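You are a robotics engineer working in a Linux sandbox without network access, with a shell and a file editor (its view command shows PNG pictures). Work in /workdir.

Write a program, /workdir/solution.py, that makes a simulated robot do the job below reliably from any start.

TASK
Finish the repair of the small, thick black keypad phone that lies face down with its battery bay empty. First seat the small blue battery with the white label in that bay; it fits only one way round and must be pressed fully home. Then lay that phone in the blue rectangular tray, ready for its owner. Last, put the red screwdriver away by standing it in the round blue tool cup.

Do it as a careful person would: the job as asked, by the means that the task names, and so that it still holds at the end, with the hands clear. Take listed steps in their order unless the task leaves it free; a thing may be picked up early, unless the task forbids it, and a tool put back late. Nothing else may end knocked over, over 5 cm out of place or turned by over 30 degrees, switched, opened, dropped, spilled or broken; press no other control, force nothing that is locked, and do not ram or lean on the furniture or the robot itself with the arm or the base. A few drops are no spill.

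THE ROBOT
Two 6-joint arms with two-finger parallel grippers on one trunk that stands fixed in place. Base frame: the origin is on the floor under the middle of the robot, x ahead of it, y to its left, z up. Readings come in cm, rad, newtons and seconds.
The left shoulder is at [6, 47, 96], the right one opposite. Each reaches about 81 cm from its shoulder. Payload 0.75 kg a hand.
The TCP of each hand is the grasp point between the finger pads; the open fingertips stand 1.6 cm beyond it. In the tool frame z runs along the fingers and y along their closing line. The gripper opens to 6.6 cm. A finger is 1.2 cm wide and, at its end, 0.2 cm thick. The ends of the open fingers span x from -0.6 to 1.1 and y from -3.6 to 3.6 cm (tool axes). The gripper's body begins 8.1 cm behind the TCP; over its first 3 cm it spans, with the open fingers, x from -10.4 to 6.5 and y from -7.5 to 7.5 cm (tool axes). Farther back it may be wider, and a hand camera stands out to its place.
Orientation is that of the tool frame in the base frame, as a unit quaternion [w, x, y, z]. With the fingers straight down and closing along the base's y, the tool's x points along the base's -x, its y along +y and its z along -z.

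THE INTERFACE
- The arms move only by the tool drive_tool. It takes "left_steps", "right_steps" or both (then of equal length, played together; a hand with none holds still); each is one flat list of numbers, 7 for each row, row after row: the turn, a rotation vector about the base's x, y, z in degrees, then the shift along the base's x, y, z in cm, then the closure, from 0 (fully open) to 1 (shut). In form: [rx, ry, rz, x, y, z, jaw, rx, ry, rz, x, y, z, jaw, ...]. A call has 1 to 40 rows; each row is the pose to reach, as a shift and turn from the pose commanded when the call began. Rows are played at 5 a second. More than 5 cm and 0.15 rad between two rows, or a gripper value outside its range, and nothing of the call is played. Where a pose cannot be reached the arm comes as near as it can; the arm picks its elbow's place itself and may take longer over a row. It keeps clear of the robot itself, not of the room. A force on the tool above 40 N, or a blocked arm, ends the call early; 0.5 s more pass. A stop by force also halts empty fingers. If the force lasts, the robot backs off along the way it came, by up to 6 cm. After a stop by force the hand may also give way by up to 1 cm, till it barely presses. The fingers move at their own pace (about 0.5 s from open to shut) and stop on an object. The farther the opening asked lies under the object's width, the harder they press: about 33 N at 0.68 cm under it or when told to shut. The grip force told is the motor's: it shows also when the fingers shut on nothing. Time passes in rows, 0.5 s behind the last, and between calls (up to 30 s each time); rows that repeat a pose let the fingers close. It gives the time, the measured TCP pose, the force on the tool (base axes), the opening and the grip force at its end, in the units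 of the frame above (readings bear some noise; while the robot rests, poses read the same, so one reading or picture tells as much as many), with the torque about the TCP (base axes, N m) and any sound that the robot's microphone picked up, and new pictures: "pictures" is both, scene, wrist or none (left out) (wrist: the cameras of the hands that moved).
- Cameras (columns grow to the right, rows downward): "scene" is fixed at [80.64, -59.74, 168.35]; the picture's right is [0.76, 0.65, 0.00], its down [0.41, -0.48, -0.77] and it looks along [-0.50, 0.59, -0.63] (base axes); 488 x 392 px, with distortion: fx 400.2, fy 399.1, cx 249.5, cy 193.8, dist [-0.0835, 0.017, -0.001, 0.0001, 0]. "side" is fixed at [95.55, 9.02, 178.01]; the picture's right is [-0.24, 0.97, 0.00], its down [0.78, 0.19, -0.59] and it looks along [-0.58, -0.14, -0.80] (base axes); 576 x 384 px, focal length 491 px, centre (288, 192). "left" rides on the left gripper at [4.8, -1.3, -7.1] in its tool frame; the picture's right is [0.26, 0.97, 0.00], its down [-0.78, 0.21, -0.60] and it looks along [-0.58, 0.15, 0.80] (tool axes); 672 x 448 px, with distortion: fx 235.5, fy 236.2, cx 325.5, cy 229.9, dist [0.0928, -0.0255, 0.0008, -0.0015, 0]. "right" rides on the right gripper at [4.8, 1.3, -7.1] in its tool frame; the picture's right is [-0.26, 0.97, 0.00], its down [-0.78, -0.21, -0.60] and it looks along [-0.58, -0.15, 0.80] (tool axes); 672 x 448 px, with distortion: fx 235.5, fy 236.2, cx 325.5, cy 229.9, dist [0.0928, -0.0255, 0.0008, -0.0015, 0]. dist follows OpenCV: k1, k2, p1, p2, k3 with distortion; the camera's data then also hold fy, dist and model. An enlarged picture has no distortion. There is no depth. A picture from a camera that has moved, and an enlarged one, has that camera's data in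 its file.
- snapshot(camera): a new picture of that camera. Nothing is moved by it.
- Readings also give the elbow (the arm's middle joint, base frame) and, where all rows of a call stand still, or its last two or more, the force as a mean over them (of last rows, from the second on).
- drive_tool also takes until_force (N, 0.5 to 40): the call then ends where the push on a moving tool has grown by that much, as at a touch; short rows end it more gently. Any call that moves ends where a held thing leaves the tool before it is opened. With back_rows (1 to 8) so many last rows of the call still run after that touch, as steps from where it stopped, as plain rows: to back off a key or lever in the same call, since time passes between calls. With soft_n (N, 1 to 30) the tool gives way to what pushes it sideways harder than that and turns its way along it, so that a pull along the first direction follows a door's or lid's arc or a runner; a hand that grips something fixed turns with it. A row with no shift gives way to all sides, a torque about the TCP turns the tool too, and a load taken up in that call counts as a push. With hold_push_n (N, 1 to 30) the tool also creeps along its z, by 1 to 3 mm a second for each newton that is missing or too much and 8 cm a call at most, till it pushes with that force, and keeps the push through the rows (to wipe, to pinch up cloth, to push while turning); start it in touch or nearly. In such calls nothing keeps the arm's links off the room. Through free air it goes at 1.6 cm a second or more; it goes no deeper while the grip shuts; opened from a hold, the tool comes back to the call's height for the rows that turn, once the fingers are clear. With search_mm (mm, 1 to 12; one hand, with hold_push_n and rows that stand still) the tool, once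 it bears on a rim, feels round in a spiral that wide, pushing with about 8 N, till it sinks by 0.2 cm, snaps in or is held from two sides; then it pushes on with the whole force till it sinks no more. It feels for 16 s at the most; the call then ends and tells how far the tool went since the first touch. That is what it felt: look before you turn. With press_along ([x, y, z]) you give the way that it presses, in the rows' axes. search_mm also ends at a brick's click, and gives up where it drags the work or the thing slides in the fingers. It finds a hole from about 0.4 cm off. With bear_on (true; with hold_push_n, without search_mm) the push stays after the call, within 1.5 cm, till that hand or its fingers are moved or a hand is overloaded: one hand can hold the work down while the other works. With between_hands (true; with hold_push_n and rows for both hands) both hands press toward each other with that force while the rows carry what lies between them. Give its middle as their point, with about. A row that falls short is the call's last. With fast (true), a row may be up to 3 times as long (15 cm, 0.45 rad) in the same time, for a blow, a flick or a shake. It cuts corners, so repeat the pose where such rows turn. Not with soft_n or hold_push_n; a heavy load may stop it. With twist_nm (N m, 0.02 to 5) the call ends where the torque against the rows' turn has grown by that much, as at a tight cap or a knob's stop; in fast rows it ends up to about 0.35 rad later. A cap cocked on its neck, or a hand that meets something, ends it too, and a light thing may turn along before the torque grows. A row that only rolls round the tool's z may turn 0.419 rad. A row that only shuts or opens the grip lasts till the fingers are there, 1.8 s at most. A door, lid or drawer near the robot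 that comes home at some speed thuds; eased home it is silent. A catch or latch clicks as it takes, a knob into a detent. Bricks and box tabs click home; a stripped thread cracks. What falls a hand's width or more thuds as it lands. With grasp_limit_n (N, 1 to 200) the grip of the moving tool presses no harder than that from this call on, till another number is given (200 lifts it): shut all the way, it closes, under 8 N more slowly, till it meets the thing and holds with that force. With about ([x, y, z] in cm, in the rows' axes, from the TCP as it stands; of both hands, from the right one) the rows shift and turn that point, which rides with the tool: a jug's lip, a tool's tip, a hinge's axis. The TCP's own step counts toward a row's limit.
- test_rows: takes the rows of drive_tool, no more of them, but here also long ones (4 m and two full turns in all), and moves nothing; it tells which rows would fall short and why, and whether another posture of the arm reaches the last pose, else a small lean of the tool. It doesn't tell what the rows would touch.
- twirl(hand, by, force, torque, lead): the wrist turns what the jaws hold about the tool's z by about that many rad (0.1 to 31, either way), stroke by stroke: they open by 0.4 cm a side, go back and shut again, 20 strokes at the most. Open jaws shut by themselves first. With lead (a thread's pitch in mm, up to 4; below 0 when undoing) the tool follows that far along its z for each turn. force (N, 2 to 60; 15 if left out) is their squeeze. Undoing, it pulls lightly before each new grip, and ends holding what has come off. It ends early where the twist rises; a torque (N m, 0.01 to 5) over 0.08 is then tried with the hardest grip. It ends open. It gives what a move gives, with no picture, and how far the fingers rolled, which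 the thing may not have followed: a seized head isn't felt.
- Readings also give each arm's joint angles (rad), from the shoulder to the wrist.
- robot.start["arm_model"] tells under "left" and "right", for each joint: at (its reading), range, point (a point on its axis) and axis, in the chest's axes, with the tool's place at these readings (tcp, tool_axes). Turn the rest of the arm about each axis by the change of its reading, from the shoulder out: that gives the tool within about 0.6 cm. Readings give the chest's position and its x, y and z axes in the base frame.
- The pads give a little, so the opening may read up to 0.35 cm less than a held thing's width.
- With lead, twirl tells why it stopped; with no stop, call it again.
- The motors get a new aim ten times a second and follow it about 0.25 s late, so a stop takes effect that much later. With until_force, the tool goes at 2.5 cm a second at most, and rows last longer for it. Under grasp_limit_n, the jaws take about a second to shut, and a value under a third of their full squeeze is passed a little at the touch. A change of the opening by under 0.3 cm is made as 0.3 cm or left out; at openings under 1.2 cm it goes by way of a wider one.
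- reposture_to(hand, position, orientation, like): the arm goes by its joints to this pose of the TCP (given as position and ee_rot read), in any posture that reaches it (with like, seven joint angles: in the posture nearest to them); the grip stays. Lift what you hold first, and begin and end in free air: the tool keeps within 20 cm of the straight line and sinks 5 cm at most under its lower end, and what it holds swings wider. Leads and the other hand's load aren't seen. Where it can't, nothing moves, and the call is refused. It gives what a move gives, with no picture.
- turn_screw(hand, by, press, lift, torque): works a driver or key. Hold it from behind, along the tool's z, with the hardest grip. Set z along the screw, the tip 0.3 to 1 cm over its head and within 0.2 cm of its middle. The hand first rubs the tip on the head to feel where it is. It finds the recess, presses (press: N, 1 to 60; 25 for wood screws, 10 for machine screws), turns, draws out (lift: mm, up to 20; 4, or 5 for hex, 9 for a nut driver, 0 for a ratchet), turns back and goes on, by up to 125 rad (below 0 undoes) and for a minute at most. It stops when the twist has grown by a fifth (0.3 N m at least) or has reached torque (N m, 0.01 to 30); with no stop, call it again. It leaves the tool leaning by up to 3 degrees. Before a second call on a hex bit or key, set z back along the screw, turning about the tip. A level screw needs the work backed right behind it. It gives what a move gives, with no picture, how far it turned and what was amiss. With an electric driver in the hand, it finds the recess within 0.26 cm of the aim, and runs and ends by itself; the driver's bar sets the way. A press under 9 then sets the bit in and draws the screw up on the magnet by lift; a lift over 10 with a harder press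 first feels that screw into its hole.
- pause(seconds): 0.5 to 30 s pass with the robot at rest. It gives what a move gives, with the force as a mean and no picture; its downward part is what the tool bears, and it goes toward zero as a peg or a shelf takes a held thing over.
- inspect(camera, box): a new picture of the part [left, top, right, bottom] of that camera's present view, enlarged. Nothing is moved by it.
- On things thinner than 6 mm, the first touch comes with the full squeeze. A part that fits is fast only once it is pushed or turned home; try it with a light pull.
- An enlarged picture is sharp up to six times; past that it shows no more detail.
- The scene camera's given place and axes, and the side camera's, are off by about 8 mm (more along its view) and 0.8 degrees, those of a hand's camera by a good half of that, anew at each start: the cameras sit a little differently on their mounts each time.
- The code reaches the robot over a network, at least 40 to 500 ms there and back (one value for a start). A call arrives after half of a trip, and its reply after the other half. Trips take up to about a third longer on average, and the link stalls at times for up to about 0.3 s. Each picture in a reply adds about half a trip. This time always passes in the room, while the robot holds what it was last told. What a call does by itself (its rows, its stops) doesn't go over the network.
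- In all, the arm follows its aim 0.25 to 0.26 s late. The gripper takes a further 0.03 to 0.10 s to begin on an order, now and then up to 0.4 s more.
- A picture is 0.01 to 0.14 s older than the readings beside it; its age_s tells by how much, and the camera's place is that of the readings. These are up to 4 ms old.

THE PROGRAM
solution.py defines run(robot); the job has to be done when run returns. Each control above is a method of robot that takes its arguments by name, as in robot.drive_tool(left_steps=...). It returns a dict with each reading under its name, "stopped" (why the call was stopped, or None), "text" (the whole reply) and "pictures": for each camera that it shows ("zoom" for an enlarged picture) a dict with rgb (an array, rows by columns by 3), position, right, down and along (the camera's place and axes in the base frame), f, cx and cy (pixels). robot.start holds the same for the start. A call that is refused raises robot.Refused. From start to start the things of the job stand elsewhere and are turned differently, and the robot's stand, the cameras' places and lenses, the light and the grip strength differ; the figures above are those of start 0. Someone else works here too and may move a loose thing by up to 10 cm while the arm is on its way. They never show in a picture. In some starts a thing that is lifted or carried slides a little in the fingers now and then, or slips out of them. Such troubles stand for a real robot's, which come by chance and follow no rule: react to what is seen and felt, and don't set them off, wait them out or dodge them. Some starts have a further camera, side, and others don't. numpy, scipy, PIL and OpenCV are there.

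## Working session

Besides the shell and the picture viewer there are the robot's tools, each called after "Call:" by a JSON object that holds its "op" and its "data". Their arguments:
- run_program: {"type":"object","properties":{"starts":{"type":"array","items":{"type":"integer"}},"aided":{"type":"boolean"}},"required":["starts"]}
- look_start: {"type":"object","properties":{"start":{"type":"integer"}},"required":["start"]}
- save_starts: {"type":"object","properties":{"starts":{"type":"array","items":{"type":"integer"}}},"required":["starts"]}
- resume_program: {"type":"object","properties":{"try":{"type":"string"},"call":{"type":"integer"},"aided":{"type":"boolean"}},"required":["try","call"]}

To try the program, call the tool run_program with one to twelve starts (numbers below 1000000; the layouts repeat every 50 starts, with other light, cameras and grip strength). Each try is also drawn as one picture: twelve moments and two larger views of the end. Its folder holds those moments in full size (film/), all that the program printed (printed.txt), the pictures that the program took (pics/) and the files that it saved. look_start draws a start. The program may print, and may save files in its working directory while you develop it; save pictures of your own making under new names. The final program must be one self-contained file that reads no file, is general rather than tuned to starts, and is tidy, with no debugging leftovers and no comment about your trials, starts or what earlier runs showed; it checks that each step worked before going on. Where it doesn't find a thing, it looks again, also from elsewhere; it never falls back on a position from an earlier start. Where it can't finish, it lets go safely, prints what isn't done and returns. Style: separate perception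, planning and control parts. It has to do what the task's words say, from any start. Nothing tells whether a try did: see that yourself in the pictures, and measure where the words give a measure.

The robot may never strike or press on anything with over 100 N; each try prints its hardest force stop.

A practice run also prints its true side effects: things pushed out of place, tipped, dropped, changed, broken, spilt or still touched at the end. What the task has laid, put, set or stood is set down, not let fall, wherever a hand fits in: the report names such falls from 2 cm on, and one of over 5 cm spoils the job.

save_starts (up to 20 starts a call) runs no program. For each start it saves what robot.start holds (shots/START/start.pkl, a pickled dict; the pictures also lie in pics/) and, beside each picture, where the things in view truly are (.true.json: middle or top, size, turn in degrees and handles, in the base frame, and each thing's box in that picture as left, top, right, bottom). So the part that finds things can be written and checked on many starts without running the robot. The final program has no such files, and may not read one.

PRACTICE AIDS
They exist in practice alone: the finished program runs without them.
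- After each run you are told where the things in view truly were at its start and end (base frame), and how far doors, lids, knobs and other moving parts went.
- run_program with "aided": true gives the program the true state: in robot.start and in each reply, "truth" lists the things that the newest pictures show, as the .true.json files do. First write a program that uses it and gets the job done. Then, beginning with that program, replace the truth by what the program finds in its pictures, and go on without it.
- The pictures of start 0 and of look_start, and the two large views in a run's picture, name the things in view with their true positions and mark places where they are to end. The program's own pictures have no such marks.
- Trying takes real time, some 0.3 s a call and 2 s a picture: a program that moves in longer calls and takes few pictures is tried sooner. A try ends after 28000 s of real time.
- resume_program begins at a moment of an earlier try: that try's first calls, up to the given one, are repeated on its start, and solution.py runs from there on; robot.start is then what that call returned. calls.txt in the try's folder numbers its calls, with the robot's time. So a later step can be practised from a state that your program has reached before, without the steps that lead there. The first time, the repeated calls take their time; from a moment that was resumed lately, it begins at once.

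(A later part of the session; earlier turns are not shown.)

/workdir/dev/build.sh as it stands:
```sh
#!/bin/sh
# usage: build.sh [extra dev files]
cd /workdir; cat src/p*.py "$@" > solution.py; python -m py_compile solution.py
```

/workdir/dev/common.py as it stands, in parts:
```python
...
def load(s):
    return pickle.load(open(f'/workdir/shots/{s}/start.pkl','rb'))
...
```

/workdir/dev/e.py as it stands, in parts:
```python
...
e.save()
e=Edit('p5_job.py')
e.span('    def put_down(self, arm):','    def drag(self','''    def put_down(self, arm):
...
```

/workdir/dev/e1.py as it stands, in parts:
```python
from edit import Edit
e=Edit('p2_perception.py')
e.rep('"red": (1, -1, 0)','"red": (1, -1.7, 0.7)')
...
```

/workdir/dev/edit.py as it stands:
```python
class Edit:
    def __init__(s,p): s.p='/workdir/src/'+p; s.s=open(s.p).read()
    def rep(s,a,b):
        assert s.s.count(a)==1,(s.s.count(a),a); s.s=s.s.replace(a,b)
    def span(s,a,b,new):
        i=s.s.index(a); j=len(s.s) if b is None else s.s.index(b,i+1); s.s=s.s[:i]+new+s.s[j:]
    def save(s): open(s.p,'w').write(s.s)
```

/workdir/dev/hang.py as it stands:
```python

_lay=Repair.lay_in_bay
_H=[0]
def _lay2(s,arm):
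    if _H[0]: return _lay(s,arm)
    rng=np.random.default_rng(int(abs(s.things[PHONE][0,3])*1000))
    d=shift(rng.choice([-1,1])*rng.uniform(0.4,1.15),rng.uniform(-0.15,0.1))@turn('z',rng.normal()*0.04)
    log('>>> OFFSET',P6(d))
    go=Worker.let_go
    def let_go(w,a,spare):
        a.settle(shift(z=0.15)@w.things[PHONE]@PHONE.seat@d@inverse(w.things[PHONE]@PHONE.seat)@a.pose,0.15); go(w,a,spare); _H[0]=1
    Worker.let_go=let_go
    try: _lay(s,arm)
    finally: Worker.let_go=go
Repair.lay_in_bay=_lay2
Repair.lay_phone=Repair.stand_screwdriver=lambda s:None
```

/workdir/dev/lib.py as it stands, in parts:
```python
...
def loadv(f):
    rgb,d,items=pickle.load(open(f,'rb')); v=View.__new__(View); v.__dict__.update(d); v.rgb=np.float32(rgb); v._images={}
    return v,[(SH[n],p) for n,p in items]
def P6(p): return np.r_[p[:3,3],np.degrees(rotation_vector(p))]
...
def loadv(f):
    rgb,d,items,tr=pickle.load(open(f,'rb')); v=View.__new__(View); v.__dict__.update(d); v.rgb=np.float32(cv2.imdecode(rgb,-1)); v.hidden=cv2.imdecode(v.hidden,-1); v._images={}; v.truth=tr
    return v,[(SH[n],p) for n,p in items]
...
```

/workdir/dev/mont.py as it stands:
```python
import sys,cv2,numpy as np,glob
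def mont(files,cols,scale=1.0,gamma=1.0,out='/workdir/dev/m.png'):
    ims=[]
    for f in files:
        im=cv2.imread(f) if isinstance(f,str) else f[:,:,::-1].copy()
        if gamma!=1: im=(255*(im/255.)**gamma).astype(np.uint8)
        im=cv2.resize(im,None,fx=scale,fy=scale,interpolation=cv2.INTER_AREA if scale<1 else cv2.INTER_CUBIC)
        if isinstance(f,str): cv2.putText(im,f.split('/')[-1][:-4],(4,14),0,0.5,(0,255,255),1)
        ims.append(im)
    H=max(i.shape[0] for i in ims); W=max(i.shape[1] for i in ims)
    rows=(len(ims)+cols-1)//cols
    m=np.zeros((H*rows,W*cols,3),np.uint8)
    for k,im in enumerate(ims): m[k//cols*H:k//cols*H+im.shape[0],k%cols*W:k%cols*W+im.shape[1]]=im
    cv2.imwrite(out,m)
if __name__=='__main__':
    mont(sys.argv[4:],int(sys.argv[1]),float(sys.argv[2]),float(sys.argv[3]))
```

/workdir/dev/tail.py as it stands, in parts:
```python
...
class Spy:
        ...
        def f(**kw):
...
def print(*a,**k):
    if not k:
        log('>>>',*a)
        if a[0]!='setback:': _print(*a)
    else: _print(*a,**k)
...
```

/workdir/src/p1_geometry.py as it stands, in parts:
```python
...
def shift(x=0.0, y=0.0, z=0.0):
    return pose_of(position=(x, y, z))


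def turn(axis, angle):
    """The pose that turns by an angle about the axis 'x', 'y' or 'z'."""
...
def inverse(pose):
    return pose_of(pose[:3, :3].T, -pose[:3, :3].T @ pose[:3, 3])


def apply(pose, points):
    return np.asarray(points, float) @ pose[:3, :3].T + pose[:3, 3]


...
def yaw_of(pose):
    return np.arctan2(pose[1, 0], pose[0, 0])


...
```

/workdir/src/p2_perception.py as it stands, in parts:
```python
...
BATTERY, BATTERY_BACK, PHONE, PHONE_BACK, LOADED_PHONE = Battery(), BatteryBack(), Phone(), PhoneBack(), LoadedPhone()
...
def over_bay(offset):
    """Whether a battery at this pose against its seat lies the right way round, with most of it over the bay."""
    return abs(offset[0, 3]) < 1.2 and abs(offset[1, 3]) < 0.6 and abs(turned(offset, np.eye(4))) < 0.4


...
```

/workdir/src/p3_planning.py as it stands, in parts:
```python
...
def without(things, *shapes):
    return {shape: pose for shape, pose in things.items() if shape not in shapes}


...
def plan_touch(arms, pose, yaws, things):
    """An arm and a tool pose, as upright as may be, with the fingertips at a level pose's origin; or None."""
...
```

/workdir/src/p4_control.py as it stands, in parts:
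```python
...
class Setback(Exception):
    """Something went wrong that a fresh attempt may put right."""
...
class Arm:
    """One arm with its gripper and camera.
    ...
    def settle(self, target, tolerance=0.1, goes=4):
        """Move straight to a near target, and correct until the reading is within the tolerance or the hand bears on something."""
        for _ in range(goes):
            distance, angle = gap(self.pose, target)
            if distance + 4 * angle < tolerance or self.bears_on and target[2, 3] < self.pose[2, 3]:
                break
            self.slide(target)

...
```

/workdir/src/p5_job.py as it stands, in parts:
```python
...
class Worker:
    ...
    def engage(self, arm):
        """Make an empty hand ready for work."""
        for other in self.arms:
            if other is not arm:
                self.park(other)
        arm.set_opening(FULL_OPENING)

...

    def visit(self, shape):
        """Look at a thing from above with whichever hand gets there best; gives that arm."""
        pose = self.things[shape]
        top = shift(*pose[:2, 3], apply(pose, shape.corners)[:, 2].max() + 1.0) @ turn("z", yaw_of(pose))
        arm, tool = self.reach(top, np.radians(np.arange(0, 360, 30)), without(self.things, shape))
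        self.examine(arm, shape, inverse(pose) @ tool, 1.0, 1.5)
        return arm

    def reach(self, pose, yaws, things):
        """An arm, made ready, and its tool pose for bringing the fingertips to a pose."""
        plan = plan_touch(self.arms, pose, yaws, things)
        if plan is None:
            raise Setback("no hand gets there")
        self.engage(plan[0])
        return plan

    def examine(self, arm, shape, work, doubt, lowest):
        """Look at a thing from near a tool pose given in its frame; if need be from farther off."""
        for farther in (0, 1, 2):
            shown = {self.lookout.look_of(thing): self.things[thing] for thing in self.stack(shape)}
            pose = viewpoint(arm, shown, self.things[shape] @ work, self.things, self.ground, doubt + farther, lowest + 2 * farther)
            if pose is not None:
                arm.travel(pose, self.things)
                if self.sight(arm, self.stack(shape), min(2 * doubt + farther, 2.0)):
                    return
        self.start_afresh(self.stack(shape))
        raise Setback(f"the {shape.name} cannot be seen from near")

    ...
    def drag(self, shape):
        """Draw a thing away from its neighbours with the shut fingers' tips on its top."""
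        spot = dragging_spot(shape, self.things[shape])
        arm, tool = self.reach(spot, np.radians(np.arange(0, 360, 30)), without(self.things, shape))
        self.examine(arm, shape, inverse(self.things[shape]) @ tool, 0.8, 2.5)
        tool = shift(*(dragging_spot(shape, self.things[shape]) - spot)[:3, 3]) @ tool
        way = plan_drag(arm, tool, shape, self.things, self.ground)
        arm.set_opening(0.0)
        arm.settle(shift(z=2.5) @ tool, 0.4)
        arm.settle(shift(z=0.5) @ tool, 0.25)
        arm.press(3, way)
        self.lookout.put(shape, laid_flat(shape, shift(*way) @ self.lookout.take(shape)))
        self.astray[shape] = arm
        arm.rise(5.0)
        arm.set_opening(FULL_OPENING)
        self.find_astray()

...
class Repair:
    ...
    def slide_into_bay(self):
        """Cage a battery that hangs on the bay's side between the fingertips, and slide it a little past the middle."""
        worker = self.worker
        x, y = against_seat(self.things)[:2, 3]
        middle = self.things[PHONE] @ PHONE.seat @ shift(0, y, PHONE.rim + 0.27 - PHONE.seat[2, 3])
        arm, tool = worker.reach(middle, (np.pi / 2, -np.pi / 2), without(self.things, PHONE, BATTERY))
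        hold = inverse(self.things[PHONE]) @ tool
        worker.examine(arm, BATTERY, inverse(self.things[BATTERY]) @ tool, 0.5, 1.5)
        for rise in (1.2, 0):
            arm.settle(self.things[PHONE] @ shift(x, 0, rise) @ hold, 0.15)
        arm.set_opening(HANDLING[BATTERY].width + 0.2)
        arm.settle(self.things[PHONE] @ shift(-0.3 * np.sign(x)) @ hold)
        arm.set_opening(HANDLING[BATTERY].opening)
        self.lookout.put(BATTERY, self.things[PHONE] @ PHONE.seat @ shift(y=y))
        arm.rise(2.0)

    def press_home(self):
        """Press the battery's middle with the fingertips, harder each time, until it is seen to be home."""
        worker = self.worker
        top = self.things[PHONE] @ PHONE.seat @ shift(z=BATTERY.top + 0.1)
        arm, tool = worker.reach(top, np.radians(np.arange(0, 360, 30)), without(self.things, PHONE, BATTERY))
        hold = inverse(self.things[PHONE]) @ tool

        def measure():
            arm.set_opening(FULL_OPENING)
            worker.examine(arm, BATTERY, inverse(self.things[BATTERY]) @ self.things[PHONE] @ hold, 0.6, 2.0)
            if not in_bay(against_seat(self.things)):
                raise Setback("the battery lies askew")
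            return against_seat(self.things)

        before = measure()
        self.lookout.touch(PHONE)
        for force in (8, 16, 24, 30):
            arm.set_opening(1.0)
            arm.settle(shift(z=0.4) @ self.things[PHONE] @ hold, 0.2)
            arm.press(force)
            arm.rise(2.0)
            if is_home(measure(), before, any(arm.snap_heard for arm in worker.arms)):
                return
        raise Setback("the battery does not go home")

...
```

```bash
cd /workdir; for f in runs/055_*/log.txt; do echo == $f; grep ">>>\|BAY\|PRESS\|GRIP\|DRAG" $f | cut -c1-120 | uniq -f2 | head -24; done; awk '$1>=36 && $1<=72' runs/055_start620/log.txt | grep -v "slide\|lean\|watch\|_Cup\|_Tray\|viewpoint" | cut -c1-130
```

```text
== runs/055_start603/log.txt
 26   41.4   GRIP 3.78
 28   43.4 >>> OFFSET [ 0.84 -0.03  0.    0.    0.   -4.2 ]
 34   58.8 >>> setback: the battery slipped out of the fingers
 42   67.1 BAY True [-0.02 -0.01  0.13 -0.31  0.27 -3.24]
 47   72.7 BAY True [-0.02  0.    0.13 -0.14  0.39 -3.22]
 51   82.3 PRESS 8 True h 1.44
 57   89.2 BAY True [ 0.02  0.02  0.01 -0.05  0.3  -3.2 ]
 57   89.2 >>> Done: the battery is home, the phone lies in the tray and the screwdriver stands in the cup.
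== runs/055_start611/log.txt
 27   57.9   GRIP 3.78
 29   60.0 >>> OFFSET [1.05 0.07 0.   0.   0.   0.6 ]
 61  111.9 BAY False [  1.25   0.12   0.39  -0.27 -10.22   0.24]
 61  111.9 >>> setback: the battery lies askew
 61  111.9 >>> setback: no hand gets there
 73  141.4 DRAG battery [ 2.59 -9.66  0.  ] [  29.92   -6.32   91.26  -11.8    -5.53 -126.12] tilt 11
 74  144.7   GRIP 0.0
 76  155.8 PRESS 3 False h 1.68
100  191.8   GRIP 3.78
106  199.7 >>> setback: the phone has moved
133  243.3 BAY True [ 0.   -0.04  0.13  0.13  0.65  0.23]
137  254.3 PRESS 8 True h 1.42
143  262.2 BAY True [ 0.01 -0.03  0.02  0.12  0.68  0.22]
143  262.2 >>> Done: the battery is home, the phone lies in the tray and the screwdriver stands in the cup.
== runs/055_start616/log.txt
 28   46.0   GRIP 5.13
 52   74.2   GRIP 3.78
 54   76.0 >>> OFFSET [-1.03 -0.05  0.    0.    0.   -2.8 ]
 85  112.4 BAY False [-1.01 -0.06  0.37 -0.21  9.66 -2.79]
 85  112.4 >>> setback: the battery lies askew
 85  112.4 BAY False [-1.01 -0.06  0.37 -0.21  9.66 -2.79]
106  138.4 BAY False [-0.48 -0.06  0.33 -0.06  9.18 -0.66]
106  138.4 >>> setback: the battery lies askew
114  159.1 BAY False [-0.5  -0.14  0.27  0.23  8.46 -0.48]
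136  186.2 BAY True [ 0.03 -0.1   0.12  0.25 -0.44  0.55]
140  195.5 PRESS 8 True h 1.44
146  202.2 BAY True [-0.01 -0.11 -0.    0.22 -0.49  0.55]
146  202.2 >>> Done: the battery is home, the phone lies in the tray and the screwdriver stands in the cup.
== runs/055_start620/log.txt
 26   39.2   GRIP 3.8
 28   41.0 >>> OFFSET [ 0.92 -0.08  0.    0.    0.    0.94]
 56   80.7 BAY False [ 0.96 -0.02  0.28  0.24 -9.13  1.11]
 56   80.7 >>> setback: the battery lies askew
 56   80.7 BAY False [ 0.96 -0.02  0.28  0.24 -9.13  1.11]
 76  107.8 BAY False [ 0.43 -0.01  0.22  0.31 -7.77  1.48]
 76  107.8 >>> setback: the battery lies askew
 80  116.5 >>> setback: no hand gets there
100  116.5 >>> Not done: seating the battery, laying the phone in the tray, standing the screwdriver in the cup; no hand
== runs/055_start624/log.txt
 31   51.3   GRIP 3.78
 33   53.1 >>> OFFSET [-1.1 -0.1  0.   0.   0.  -0.4]
 69  100.5 BAY False [-0.32  0.03  0.28  0.26  7.92 -0.31]
 69  100.5 >>> setback: the battery lies askew
 69  100.5 BAY False [-0.32  0.03  0.28  0.26  7.92 -0.31]
 92  128.8 BAY True [ 0.06 -0.04  0.12  0.31  0.8  -2.98]
 97  138.7 PRESS 8 True h 1.44
103  145.1 BAY True [ 0.01 -0.03 -0.    0.27  0.73 -2.98]
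103  145.1 >>> Done: the battery is home, the phone lies in the tray and the screwdriver stands in the cup.
== runs/055_start628/log.txt
 26   42.4   GRIP 3.78
 28   44.2 >>> OFFSET [-1.07 -0.07  0.    0.    0.    2.11]
 29   47.2 >>> setback: the battery slipped out of the fingers
 46   60.8   GRIP 3.78
 48   62.6 >>> OFFSET [-1.07 -0.07  0.    0.    0.    2.11]
 71   90.8 BAY False [-1.09 -0.07  0.38  0.47 10.32  2.03]
 71   90.8 >>> setback: the battery lies askew
 71   90.8 BAY False [-1.09 -0.07  0.38  0.47 10.32  2.03]
 89  113.2 BAY True [ 0.09  0.01  0.12  0.3   0.6  -0.56]
 92  120.0 PRESS 8 True h 1.46
 98  127.1 BAY True [ 0.01 -0.03  0.01  0.22  0.76 -0.57]
 98  127.1 >>> Done: the battery is home, the phone lies in the tray and the screwdriver stands in the cup.
== runs/055_start638/log.txt
 25   34.2   GRIP 3.78
 27   36.0 >>> OFFSET [ 1.11  0.09  0.    0.    0.   -4.45]
 70   85.0 BAY False [  1.12  -0.01   0.38   0.66 -10.46  -3.85]
 70   85.0 >>> setback: the battery lies askew
 70   85.0 BAY False [  1.12  -0.01   0.38   0.66 -10.46  -3.85]
 92  119.4 BAY True [-0.01 -0.12  0.14  0.39 -0.82 -2.84]
 96  129.1 PRESS 8 True h 1.48
102  135.8 BAY True [-0.01 -0.13  0.03  0.4  -0.96 -2.9 ]
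102  135.8 >>> Done: the battery is home, the phone lies in the tray and the screwdriver stands in the cup.
== runs/055_start643/log.txt
 28   47.4   GRIP 5.12
 29   49.7 >>> setback: the phone slipped out of the fingers
 48   68.5   GRIP 5.12
 75  102.6   GRIP 3.78
 77  104.5 >>> OFFSET [0.57 0.   0.   0.   0.   2.85]
103  138.2 BAY True [-0.02 -0.01  0.13  0.27  0.67 -0.78]
107  147.3 PRESS 8 True h 1.49
113  153.6 BAY True [ 0.01 -0.03  0.    0.36  0.66 -0.76]
113  153.6 >>> Done: the battery is home, the phone lies in the tray and the screwdriver stands in the cup.
 38   61.2   settle [-0.01  0.01  0.02] 0.2 h 1.83
 39   61.2 v015_held sup 1.00 seen 0.91 delta [-0.02  0.01 -0.02 -0.02 -0.05  0.03]
 40   61.2 v016_Phone doubt 0.3 sup 0.94 seen 0.58 delta [-0.03 -0.   -0.01  0.28  0.25  0.19] TRUE err (-0.2 0.1 -0.5) foot 90.0
 44   67.9   settle [-0.05 -0.01 -0.09] 0.2 h 1.32
 45   67.9 v017_held sup 1.00 seen 0.91 delta [ 0.   -0.01  0.03  0.05  0.06 -0.1 ]
 46   67.9 v018_Phone doubt 0.3 sup 0.96 seen 0.69 delta [-0.03  0.    0.   -0.21 -0.03 -0.59] TRUE err (-0.2 0.1 -0.3) foot 90.0
 49   73.5   settle [ 0.05  0.05 -0.08] 0.1 h 1.39
 50   74.6 LET GO
 54   80.7   travel right [33.57 -7.   95.07] err [ 0.01 -0.   -0.04] 0.2 q [ 0.93  0.66  1.08  0.09  1.39 -1.32]
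 55   80.7 v019_PhoneB doubt 1.2899975696765356 sup 0.78 seen 1.00 delta [-0.01  0.01  0.01  0.04 -0.08  0.34] TRUE err (-0.3 0.1 
 56   80.7 v020_Batter doubt 1.2 sup 0.91 seen 1.00 delta [ 0.96 -0.02  0.28  0.24 -9.13  1.11] TRUE err (-0.2 0.2 0.4) foot 90.8
 56   80.7 BAY False [ 0.96 -0.02  0.28  0.24 -9.13  1.11]
 56   80.7 >>> setback: the battery lies askew
 56   80.7 BAY False [ 0.96 -0.02  0.28  0.24 -9.13  1.11]
 58   85.2   travel right [33.57 -7.02 94.78] err [0.05 0.07 0.21] 0.1 q [ 0.93  0.66  1.08  0.09  1.38 -1.33]
 59   85.2 v021_PhoneB doubt 1.0717803441725768 sup 0.92 seen 0.88 delta [-0.02  0.01 -0.02  0.07 -0.08 -0.06] TRUE err (-0.3 0.1 
 60   85.2 v022_Batter doubt 1.0 sup 0.91 seen 1.00 delta [ 0.02 -0.01  0.02 -0.02 -0.46 -0.1 ] TRUE err (-0.2 0.2 0.3) foot 90.8
 62   89.2   settle [ 0.05 -0.02 -0.11] 0.4 h 2.76
 65   93.9   settle [-0.02 -0.    0.02] 0.1 h 1.69
 69  100.4   settle [0.04 0.04 0.  ] 0.2 h 1.68
```

```bash
cd /workdir; awk '$1>=70 && $1<=86' runs/055_start620/log.txt | grep -v "slide\|lean\|watch\|_Cup\|_Tray\|viewpoint" | cut -c1-150; cd dev; python3 - <<'E'
from lib import *
import glob
fs=sorted(glob.glob('../runs/055_start620/v0*.pkl'))
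print([f[-14:] for f in fs[-12:]])
st=pickle.load(open('../shots/20/start.pkl','rb'))
class R: start=st
arms=[Arm(R,s) for s in ('left','right')]
ph=[loadv(f)[1][0][1] for f in fs if 'PhoneB' in f and 'FAIL' not in f]
ba=[loadv(f)[1][0][1] for f in fs if 'Batter' in f and 'FAIL' not in f]
for p in ph[-4:]: print('phone',P6(p))
for p in ba[-4:]: print('batt',P6(p), apply(p,BATTERY.corners)[:,2].max())
E
```

```text
 74  107.8   travel right [33.53 -7.02 95.07] err [0.06 0.05 0.08] 0.3 q [ 0.93  0.65  1.09  0.09  1.38 -1.33]
 75  107.8 v023_PhoneB doubt 1.2985814563020144 sup 0.94 seen 0.91 delta [-0.47 -0.04  0.01 -0.04 -0.03 -3.12] TRUE err (-0.2 0.1 0.2) foot 90.0
 76  107.8 v024_Batter doubt 1.2 sup 0.91 seen 1.00 delta [ 0.43  0.01  0.22  0.31 -7.77  1.48] TRUE err (-0.2 0.2 3.7) foot 90.8
 76  107.8 BAY False [ 0.43 -0.01  0.22  0.31 -7.77  1.48]
 76  107.8 >>> setback: the battery lies askew
 77  116.5   travel right [ 25.   -40.88 113.  ] err [0.36 0.29 0.7 ] 2.7 q [ 0.27 -0.24  1.53  0.05  1.91  0.4 ]
 79  116.5 v025_PhoneB doubt 2.0 sup 0.97 seen 1.00 delta [-0.04  0.1  -0.14 -0.65 -0.15 -0.  ] TRUE err (-0.2 0.5 -0.3) foot 90.0
 80  116.5 v026_Batter doubt 2.0 sup 0.91 seen 1.00 delta [ 0.04  0.04 -0.06  0.16 -3.75 -1.76] TRUE err (-1.0 1.1 0.1) foot 90.8
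 80  116.5 >>> setback: no hand gets there
 80  116.5 >>> setback: no hand gets there
 82  116.5 v027_Batter doubt 2.0 sup 0.91 seen 1.00 delta [ 0.05  0.05 -0.06  0.15 -4.24 -1.83] TRUE err (-1.0 1.1 0.1) foot 90.8
 82  116.5 >>> setback: no hand gets there
 84  116.5 v028_Batter doubt 2.0 sup 0.91 seen 1.00 delta [ 0.05  0.04 -0.05  0.2  -4.18 -1.82] TRUE err (-1.0 1.1 0.1) foot 90.8
 84  116.5 >>> setback: no hand gets there
 86  116.5 v029_Batter doubt 2.0 sup 0.91 seen 1.00 delta [ 0.05  0.05 -0.06  0.14 -4.19 -1.8 ] TRUE err (-1.0 1.1 0.1) foot 90.8
 86  116.5 >>> setback: no hand gets there
['025_PhoneB.pkl', '026_Batter.pkl', '027_Batter.pkl', '028_Batter.pkl', '029_Batter.pkl', '030_Batter.pkl', '031_Batter.pkl', '032_Batter.pkl', '033_Batter.pkl', '034_Batter.pkl', '035_Batter.pkl', '036_Batter.pkl']
phone [32.85 -6.23 90.01  0.06 -0.06 42.62]
phone [32.83 -6.23 89.98  0.09 -0.05 42.22]
phone [32.51 -6.59 90.01 -0.03 -0.04 39.16]
phone [32.48 -6.15 89.9   0.17  0.22 38.67]
batt [33.   -6.63 89.76  2.88 -7.92 40.06] 90.53811057470446
batt [33.01 -6.63 89.76  2.89 -7.94 40.05] 90.539544224829
batt [33.01 -6.63 89.76  2.89 -7.93 40.05] 90.53811813112826
batt [33.   -6.63 89.76  2.89 -7.93 40.05] 90.53760162711406
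```

```bash
cd /workdir/dev; python3 - <<'E'
from edit import Edit
e=Edit('p5_job.py')
e.rep('''and slide it a little past the middle."""''','''and slide it in.

        The phone may give way, so the fingers go on past the middle, over the battery once it has dropped.
        """''')
e.rep("arm.settle(self.things[PHONE] @ shift(-0.3 * np.sign(x)) @ hold)","arm.settle(self.things[PHONE] @ shift(np.clip(-3 * x, -1, 1)) @ hold, 0.3)")
e.span("    def visit(self, shape):","    def examine(",'''    def visit(self, shape):
        """Look at a thing from above with whichever hand gets there best."""
        pose = self.things[shape]
        top = shift(*pose[:2, 3], apply(pose, shape.corners)[:, 2].max()) @ turn("z", yaw_of(pose))
        arm, tool = self.reach(top, without(self.things, shape), rises=(1.0, 3.5, 9.0))
        self.examine(arm, shape, inverse(pose) @ tool, 1.0, 1.5)

    def reach(self, pose, things, yaws=range(0, 360, 30), rises=(0.0,)):
        """An arm, made ready, and its tool pose for bringing the fingertips to the first free height over a pose."""
        for rise in rises:
            plan = plan_touch(self.arms, shift(z=rise) @ pose, np.radians(yaws), things)
            if plan:
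                self.engage(plan[0])
                return plan
        raise Setback("no hand gets there")

''')
e.rep("self.reach(spot, np.radians(np.arange(0, 360, 30)), without(self.things, shape))","self.reach(spot, without(self.things, shape), rises=(0.0, 0.4))")
e.rep("worker.reach(middle, (np.pi / 2, -np.pi / 2), without(self.things, PHONE, BATTERY))","worker.reach(middle, without(self.things, PHONE, BATTERY), yaws=(90, -90))")
e.rep("worker.reach(top, np.radians(np.arange(0, 360, 30)), without(self.things, PHONE, BATTERY))","worker.reach(top, without(self.things, PHONE, BATTERY))")
e.save()
e=Edit('p2_perception.py')
e.rep("abs(offset[0, 3]) < 1.2 and abs(offset[1, 3]) < 0.6","abs(offset[0, 3]) < 2.0 and abs(offset[1, 3]) < 0.6")
e.rep("with most of it over the bay","with its middle over the bay")
e.save()
E
grep -n "visit(" ../src/*.py; sed -i 's/rng.uniform(0.4,1.15)/rng.uniform(0.5,1.9)/' hang.py; ./build.sh dev/tail.py dev/hang.py
```

```text
../src/p5_job.py:82:                self.visit(shape)
../src/p5_job.py:84:    def visit(self, shape):
../src/p5_job.py:416:        worker.visit(LOADED_PHONE)
```

Call:
{"op": "run_program", "data": {"starts": [611,616,620,625,630,639,645,646], "aided": true}}

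```text
start 611: the program ran to its end; ended at 161 s after 84 calls; force stops 0; side effects: none; picture: runs/056_start611/film.png
truly, at the start (base frame, cm): keypad phone middle [32.0, -6.4, 90.7], turned -127.0 degrees; blue parts tray middle [39.6, 23.4, 91.7], turned -20.0 degrees; red screwdriver middle [38.2, 4.3, 90.5], turned 105.0 degrees; blue tool cup middle [53.6, 12.3, 94.3], turned -38.0 degrees; blue battery middle [44.0, -18.0, 90.3], turned -90.0 degrees; swivel cap middle [43.8, 5.8, 90.6], turned to -0.0 degrees (shut 0.0, open 360.0); phone battery middle [59.2, -7.1, 90.7], turned -36.0 degrees; opened phone middle [59.9, -6.1, 90.8], turned -36.0 degrees; red work mat top [61.3, -17.3, 90.3], turned -90.0 degrees; silver middle frame middle [54.6, 31.2, 90.3], turned -2.0 degrees
truly, at the end (base frame, cm): keypad phone middle [32.0, -6.4, 90.7], turned -127.0 degrees; blue parts tray middle [39.6, 23.4, 91.7], turned -20.0 degrees; red screwdriver middle [38.2, 4.3, 90.5], turned 105.0 degrees; blue tool cup middle [53.6, 12.3, 94.3], turned -38.0 degrees; silver middle frame middle [54.6, 31.2, 90.3], turned -2.0 degrees; power button middle [32.9, -10.3, 90.7], slid to -0.0 (shut 0.0, open 0.1); blue battery middle [30.8, -5.5, 91.1], turned -128.0 degrees; old screen middle [61.1, -36.5, 90.1], turned -91.0 degrees; white glue tube middle [62.0, -36.2, 91.4], turned -78.0 degrees; plum 6.5 inch screen guard middle [60.0, -26.4, 90.0], turned -77.0 degrees
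truly, parts that move: swivel cap turns from 0 (shut) to 360 (open) degrees: -0 at the start, -0 to -0 on the way, -0 at the end; power button slides from 0 (shut) to 1 (open) mm: -0 at the start, -0 to -0 on the way, -0 at the end; swivel cap turns from 0 (shut) to 360 (open) degrees: -0 at the start, -0 to -0 on the way, -0 at the end; swivel cap turns from 0 (shut) to 360 (open) degrees: 0 at the start, 0 to 0 on the way, 0 at the end; tweezers leg turns from 0 (shut) to 3 (open) degrees: 3 at the start, 3 to 3 on the way, 3 at the end
Done: the battery is home, the phone lies in the tray and the screwdriver stands in the cup.

start 616: the program ran to its end; ended at 162 s after 117 calls; force stops 0; side effects: none; picture: runs/056_start616/film.png
truly, at the start (base frame, cm): keypad phone middle [31.8, -6.1, 90.7], turned -39.0 degrees; blue parts tray middle [38.2, 16.6, 91.7], turned -165.0 degrees; red screwdriver middle [39.7, 5.1, 90.5], turned -96.0 degrees; blue tool cup middle [53.6, 10.0, 94.3], turned 93.0 degrees; swivel cap middle [33.9, 5.7, 90.6], turned to -0.0 degrees (shut 0.0, open 360.0); blue battery middle [44.0, -18.0, 90.3], turned -90.0 degrees; phone battery middle [59.2, -7.1, 90.7], turned -36.0 degrees; opened phone middle [59.9, -6.1, 90.8], turned -36.0 degrees; silver middle frame middle [54.6, 31.2, 90.3], turned -2.0 degrees; red work mat top [61.3, -17.3, 90.3], turned -90.0 degrees
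truly, at the end (base frame, cm): keypad phone middle [34.7, -4.7, 90.7], turned 1.0 degrees; blue parts tray middle [38.2, 16.6, 91.7], turned -165.0 degrees; red screwdriver middle [39.7, 5.1, 90.5], turned -96.0 degrees; blue tool cup middle [53.6, 10.0, 94.3], turned 93.0 degrees; silver middle frame middle [54.6, 31.2, 90.3], turned -2.0 degrees; blue battery middle [34.8, -6.2, 91.1], turned 0.0 degrees; swivel cap middle [33.9, 5.7, 90.6], turned to -0.0 degrees (shut 0.0, open 360.0); old screen middle [61.1, -36.5, 90.1], turned -91.0 degrees; white glue tube middle [62.0, -36.2, 91.4], turned -78.0 degrees; plum 6.5 inch screen guard middle [60.0, -26.4, 90.0], turned -77.0 degrees
truly, parts that move: swivel cap turns from 0 (shut) to 360 (open) degrees: -0 at the start, -0 to -0 on the way, -0 at the end; power button slides from 0 (shut) to 1 (open) mm: -0 at the start, -0 to -0 on the way, -0 at the end; swivel cap turns from 0 (shut) to 360 (open) degrees: -0 at the start, -0 to -0 on the way, -0 at the end; swivel cap turns from 0 (shut) to 360 (open) degrees: 0 at the start, 0 to 0 on the way, 0 at the end; tweezers leg turns from 0 (shut) to 3 (open) degrees: 3 at the start, 3 to 3 on the way, 3 at the end
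Done: the battery is home, the phone lies in the tray and the screwdriver stands in the cup.

start 620: the program ran to its end; ended at 172 s after 122 calls; force stops 0; side effects: none; picture: runs/056_start620/film.png
truly, at the start (base frame, cm): keypad phone middle [33.1, -6.3, 90.7], turned 43.0 degrees; blue parts tray middle [38.2, 31.6, 91.7], turned 148.0 degrees; red screwdriver middle [32.5, 5.8, 90.5], turned 118.0 degrees; blue tool cup middle [54.0, 8.2, 94.3], turned 0.0 degrees; swivel cap middle [37.6, 8.5, 90.6], turned to -0.0 degrees (shut 0.0, open 360.0); silver middle frame middle [54.6, 31.2, 90.3], turned -2.0 degrees; blue battery middle [44.0, -18.0, 90.3], turned -90.0 degrees; old screen middle [61.1, -36.5, 90.1], turned -91.0 degrees; white glue tube middle [62.0, -36.1, 91.4], turned -78.0 degrees; torch box lid middle [67.6, -46.6, 95.3], turned to -0.0 degrees (shut 0.0, open 105.0); head torch middle [67.5, -46.8, 92.3], turned -84.0 degrees; clear torch box middle [67.6, -46.7, 92.3], turned -84.0 degrees; plum 6.5 inch screen guard middle [60.0, -26.4, 90.0], turned -77.0 degrees
truly, at the end (base frame, cm): keypad phone middle [33.1, -6.3, 90.7], turned 42.0 degrees; blue parts tray middle [38.2, 31.6, 91.7], turned 148.0 degrees; red screwdriver middle [32.5, 5.8, 90.5], turned 118.0 degrees; blue tool cup middle [54.0, 8.2, 94.3], turned 0.0 degrees; silver middle frame middle [54.6, 31.2, 90.3], turned -2.0 degrees; swivel cap middle [37.6, 8.5, 90.6], turned to -0.0 degrees (shut 0.0, open 360.0); blue battery middle [34.1, -7.5, 91.1], turned 40.0 degrees; old screen middle [61.1, -36.5, 90.1], turned -91.0 degrees; white glue tube middle [62.0, -36.1, 91.4], turned -78.0 degrees; plum 6.5 inch screen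 guard middle [60.0, -26.4, 90.0], turned -77.0 degrees
truly, parts that move: swivel cap turns from 0 (shut) to 360 (open) degrees: -0 at the start, -0 to -0 on the way, -0 at the end; torch box lid turns from 0 (shut) to 105 (open) degrees: -0 at the start, -0 to -0 on the way, -0 at the end; power button slides from 0 (shut) to 1 (open) mm: -0 at the start, -0 to -0 on the way, -0 at the end; swivel cap turns from 0 (shut) to 360 (open) degrees: -0 at the start, -0 to -0 on the way, -0 at the end; swivel cap turns from 0 (shut) to 360 (open) degrees: 0 at the start, 0 to 0 on the way, 0 at the end; tweezers leg turns from 0 (shut) to 3 (open) degrees: 3 at the start, 3 to 3 on the way, 3 at the end
Done: the battery is home, the phone lies in the tray and the screwdriver stands in the cup.

start 625: the program ran to its end; ended at 1063 s after 830 calls; force stops 0; side effects: none; picture: runs/056_start625/film.png
truly, at the start (base frame, cm): keypad phone middle [35.5, -10.8, 90.7], turned 107.0 degrees; blue parts tray middle [32.3, 10.0, 91.7], turned 68.0 degrees; red screwdriver middle [44.2, 3.0, 90.5], turned 167.0 degrees; blue tool cup middle [54.2, 3.1, 94.3], turned 161.0 degrees; blue battery middle [44.0, -28.0, 90.3], turned -90.0 degrees; swivel cap middle [45.5, 8.6, 90.6], turned to -0.0 degrees (shut 0.0, open 360.0); phone battery middle [59.2, -17.1, 90.7], turned -36.0 degrees; silver middle frame middle [54.6, 21.2, 90.3], turned -2.0 degrees; opened phone middle [59.9, -16.1, 90.8], turned -36.0 degrees
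truly, at the end (base frame, cm): keypad phone middle [33.4, -6.0, 90.7], turned -179.0 degrees; blue parts tray middle [32.3, 10.0, 91.7], turned 68.0 degrees; red screwdriver middle [44.2, 3.0, 90.5], turned 168.0 degrees; blue tool cup middle [54.2, 3.1, 94.3], turned 161.0 degrees; silver middle frame middle [54.6, 21.2, 90.3], turned -2.0 degrees; plum 6.5 inch screen guard middle [60.0, -36.4, 90.0], turned -77.0 degrees; blue battery middle [33.5, -4.7, 91.1], turned -179.0 degrees; old screen middle [61.1, -46.5, 90.1], turned -91.0 degrees; swivel cap middle [45.5, 8.6, 90.6], turned to -0.0 degrees (shut 0.0, open 360.0); white glue tube middle [62.0, -46.1, 91.4], turned -78.0 degrees
truly, parts that move: swivel cap turns from 0 (shut) to 360 (open) degrees: -0 at the start, -0 to -0 on the way, -0 at the end; power button slides from 0 (shut) to 1 (open) mm: -0 at the start, -0 to -0 on the way, -0 at the end; swivel cap turns from 0 (shut) to 360 (open) degrees: -0 at the start, -0 to -0 on the way, -0 at the end; swivel cap turns from 0 (shut) to 360 (open) degrees: 0 at the start, 0 to 0 on the way, 0 at the end; tweezers leg turns from 0 (shut) to 3 (open) degrees: 3 at the start, 3 to 3 on the way, 3 at the end; left board screw turns from 0 (shut) to 1080 (open) degrees: 0 at the start, 0 to 0 on the way, 0 at the end
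Done: the battery is home, the phone lies in the tray and the screwdriver stands in the cup.

start 630: the program ran to its end; ended at 186 s after 113 calls; force stops 0; side effects: none; picture: runs/056_start630/film.png
truly, at the start (base frame, cm): keypad phone middle [34.3, -6.7, 90.7], turned -87.0 degrees; blue parts tray middle [37.9, 24.4, 91.7], turned 78.0 degrees; red screwdriver middle [46.7, 9.6, 90.5], turned 144.0 degrees; blue tool cup middle [61.1, 7.5, 94.3], turned -90.0 degrees; blue battery middle [44.0, -18.0, 90.3], turned -90.0 degrees; swivel cap middle [50.1, 14.2, 90.6], turned to -0.0 degrees (shut 0.0, open 360.0); phone battery middle [59.2, -7.1, 90.7], turned -36.0 degrees; opened phone middle [59.9, -6.1, 90.8], turned -36.0 degrees; red work mat top [61.3, -17.3, 90.3], turned -90.0 degrees; silver middle frame middle [54.6, 31.2, 90.3], turned -2.0 degrees
truly, at the end (base frame, cm): keypad phone middle [34.5, -2.2, 90.7], turned 0.0 degrees; blue parts tray middle [37.9, 24.4, 91.7], turned 78.0 degrees; red screwdriver middle [46.7, 9.6, 90.5], turned 144.0 degrees; blue tool cup middle [61.1, 7.5, 94.3], turned -90.0 degrees; silver middle frame middle [54.6, 31.2, 90.3], turned -2.0 degrees; old screen middle [61.1, -36.5, 90.1], turned -91.0 degrees; swivel cap middle [50.1, 14.2, 90.6], turned to -0.0 degrees (shut 0.0, open 360.0); white glue tube middle [62.0, -36.2, 91.4], turned -78.0 degrees; plum 6.5 inch screen guard middle [60.0, -26.4, 90.0], turned -77.0 degrees; blue battery middle [34.5, -3.7, 91.1], turned -3.0 degrees
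truly, parts that move: swivel cap turns from 0 (shut) to 360 (open) degrees: -0 at the start, -0 to -0 on the way, -0 at the end; swivel cap turns from 0 (shut) to 360 (open) degrees: -0 at the start, -0 to -0 on the way, -0 at the end; swivel cap turns from 0 (shut) to 360 (open) degrees: 0 at the start, 0 to 0 on the way, 0 at the end; tweezers leg turns from 0 (shut) to 3 (open) degrees: 3 at the start, 3 to 3 on the way, 3 at the end; power button slides from 0 (shut) to 1 (open) mm: -0 at the start, -0 to -0 on the way, -0 at the end; left board screw turns from 0 (shut) to 1080 (open) degrees: 0 at the start, 0 to 0 on the way, 0 at the end
Done: the battery is home, the phone lies in the tray and the screwdriver stands in the cup.

start 639: the program ran to its end; ended at 157 s after 117 calls; force stops 0; side effects: none; picture: runs/056_start639/film.png
truly, at the start (base frame, cm): keypad phone middle [41.6, -3.8, 90.7], turned -17.0 degrees; blue parts tray middle [28.8, 10.9, 91.7], turned 165.0 degrees; red screwdriver middle [47.4, 11.0, 90.5], turned 176.0 degrees; blue tool cup middle [61.1, 7.5, 94.3], turned -90.0 degrees; blue battery middle [44.0, -18.0, 90.3], turned -90.0 degrees; swivel cap middle [47.8, 16.8, 90.6], turned to -0.0 degrees (shut 0.0, open 360.0); phone battery middle [59.2, -7.1, 90.7], turned -36.0 degrees; opened phone middle [59.9, -6.1, 90.8], turned -36.0 degrees; silver middle frame middle [54.6, 31.2, 90.3], turned -2.0 degrees; red work mat top [61.3, -17.3, 90.3], turned -90.0 degrees
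truly, at the end (base frame, cm): keypad phone middle [38.3, -2.7, 90.7], turned 1.0 degrees; blue parts tray middle [28.8, 10.9, 91.7], turned 165.0 degrees; red screwdriver middle [47.4, 11.0, 90.5], turned 176.0 degrees; blue tool cup middle [61.1, 7.5, 94.3], turned -90.0 degrees; silver middle frame middle [54.6, 31.2, 90.3], turned -2.0 degrees; swivel cap middle [47.8, 16.8, 90.6], turned to -0.0 degrees (shut 0.0, open 360.0); old screen middle [61.1, -36.5, 90.1], turned -91.0 degrees; white glue tube middle [62.0, -36.1, 91.4], turned -78.0 degrees; plum 6.5 inch screen guard middle [60.0, -26.4, 90.0], turned -77.0 degrees; blue battery middle [38.3, -4.2, 91.1], turned 1.0 degrees
truly, parts that move: swivel cap turns from 0 (shut) to 360 (open) degrees: -0 at the start, -0 to -0 on the way, -0 at the end; swivel cap turns from 0 (shut) to 360 (open) degrees: -0 at the start, -0 to -0 on the way, -0 at the end; swivel cap turns from 0 (shut) to 360 (open) degrees: 0 at the start, 0 to 0 on the way, 0 at the end; tweezers leg turns from 0 (shut) to 3 (open) degrees: 3 at the start, 3 to 3 on the way, 3 at the end; power button slides from 0 (shut) to 1 (open) mm: -0 at the start, -0 to -0 on the way, -0 at the end; left board screw turns from 0 (shut) to 1080 (open) degrees: 0 at the start, 0 to 0 on the way, 0 at the end
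Done: the battery is home, the phone lies in the tray and the screwdriver stands in the cup.

start 645: the program ran to its end; ended at 201 s after 133 calls; force stops 0; side effects: none; picture: runs/056_start645/film.png
truly, at the start (base frame, cm): keypad phone middle [29.6, -9.5, 90.7], turned -106.0 degrees; blue parts tray middle [28.4, 14.7, 91.7], turned 175.0 degrees; red screwdriver middle [45.8, 6.0, 90.5], turned 2.0 degrees; blue tool cup middle [53.3, 8.5, 94.3], turned -160.0 degrees; swivel cap middle [46.0, 0.3, 90.6], turned to -0.0 degrees (shut 0.0, open 360.0); blue battery middle [44.0, -23.0, 90.3], turned -90.0 degrees; silver middle frame middle [54.6, 26.2, 90.3], turned -2.0 degrees; phone battery middle [59.2, -12.1, 90.7], turned -36.0 degrees; opened phone middle [59.9, -11.1, 90.8], turned -36.0 degrees; red work mat top [61.3, -22.3, 90.3], turned -90.0 degrees
truly, at the end (base frame, cm): keypad phone middle [34.2, -1.9, 90.7], turned -1.0 degrees; blue parts tray middle [28.4, 14.7, 91.7], turned 175.0 degrees; red screwdriver middle [45.8, 6.0, 90.5], turned 2.0 degrees; blue tool cup middle [53.3, 8.5, 94.3], turned -160.0 degrees; silver middle frame middle [54.6, 26.2, 90.3], turned -2.0 degrees; old screen middle [61.0, -41.5, 90.1], turned -91.0 degrees; plum 6.5 inch screen guard middle [60.0, -31.4, 90.0], turned -77.0 degrees; white glue tube middle [62.0, -41.2, 91.4], turned -78.0 degrees; blue battery middle [34.2, -3.5, 91.1], turned 0.0 degrees
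truly, parts that move: swivel cap turns from 0 (shut) to 360 (open) degrees: -0 at the start, -0 to -0 on the way, -0 at the end; power button slides from 0 (shut) to 1 (open) mm: -0 at the start, -0 to -0 on the way, -0 at the end; swivel cap turns from 0 (shut) to 360 (open) degrees: -0 at the start, -0 to -0 on the way, -0 at the end; swivel cap turns from 0 (shut) to 360 (open) degrees: 0 at the start, 0 to 0 on the way, 0 at the end; tweezers leg turns from 0 (shut) to 3 (open) degrees: 3 at the start, 3 to 3 on the way, 3 at the end
Done: the battery is home, the phone lies in the tray and the screwdriver stands in the cup.

start 646: the program ran to its end; ended at 170 s after 100 calls; force stops 0; side effects: none; picture: runs/056_start646/film.png
truly, at the start (base frame, cm): keypad phone middle [31.7, 2.4, 90.7], turned -128.0 degrees; blue parts tray middle [35.3, 32.1, 91.7], turned 76.0 degrees; red screwdriver middle [33.3, 12.4, 90.5], turned -112.0 degrees; blue tool cup middle [61.1, 12.5, 94.3], turned -90.0 degrees; swivel cap middle [27.9, 14.5, 90.6], turned to -0.0 degrees (shut 0.0, open 360.0); silver middle frame middle [54.6, 36.2, 90.3], turned -2.0 degrees; torch box lid middle [67.6, -41.6, 95.3], turned to -0.0 degrees (shut 0.0, open 105.0); old screen middle [61.1, -31.5, 90.1], turned -91.0 degrees; blue battery middle [44.0, -13.0, 90.3], turned -90.0 degrees; white glue tube middle [62.0, -31.1, 91.4], turned -78.0 degrees; phone battery middle [59.2, -2.1, 90.7], turned -36.0 degrees; opened phone middle [59.9, -1.1, 90.8], turned -36.0 degrees; head torch middle [67.5, -41.8, 92.3], turned -84.0 degrees; tweezers leg middle [66.7, 19.1, 90.4], turned to 3.0 degrees (shut 0.0, open 3.0)
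truly, at the end (base frame, cm): keypad phone middle [35.0, 1.0, 90.7], turned 1.0 degrees; blue parts tray middle [35.3, 32.1, 91.7], turned 76.0 degrees; red screwdriver middle [33.3, 12.4, 90.5], turned -112.0 degrees; blue tool cup middle [61.1, 12.5, 94.3], turned -90.0 degrees; swivel cap middle [27.9, 14.5, 90.6], turned to -0.0 degrees (shut 0.0, open 360.0); silver middle frame middle [54.6, 36.2, 90.3], turned -2.0 degrees; old screen middle [61.1, -31.5, 90.1], turned -91.0 degrees; white glue tube middle [62.0, -31.1, 91.4], turned -78.0 degrees
truly, parts that move: swivel cap turns from 0 (shut) to 360 (open) degrees: -0 at the start, -0 to -0 on the way, -0 at the end; torch box lid turns from 0 (shut) to 105 (open) degrees: -0 at the start, -0 to -0 on the way, -0 at the end; tweezers leg turns from 0 (shut) to 3 (open) degrees: 3 at the start, 3 to 3 on the way, 3 at the end; swivel cap turns from 0 (shut) to 360 (open) degrees: -0 at the start, -0 to -0 on the way, -0 at the end; swivel cap turns from 0 (shut) to 360 (open) degrees: 0 at the start, 0 to 0 on the way, 0 at the end; left board screw turns from 0 (shut) to 1080 (open) degrees: 0 at the start, 0 to 0 on the way, 0 at the end; right board screw turns from 0 (shut) to 1080 (open) degrees: 0 at the start, 0 to 0 on the way, 0 at the end; SIM tray slides from 0 (shut) to 22 (open) mm: 0 at the start, 0 to 0 on the way, 0 at the end
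Done: the battery is home, the phone lies in the tray and the screwdriver stands in the cup.
```

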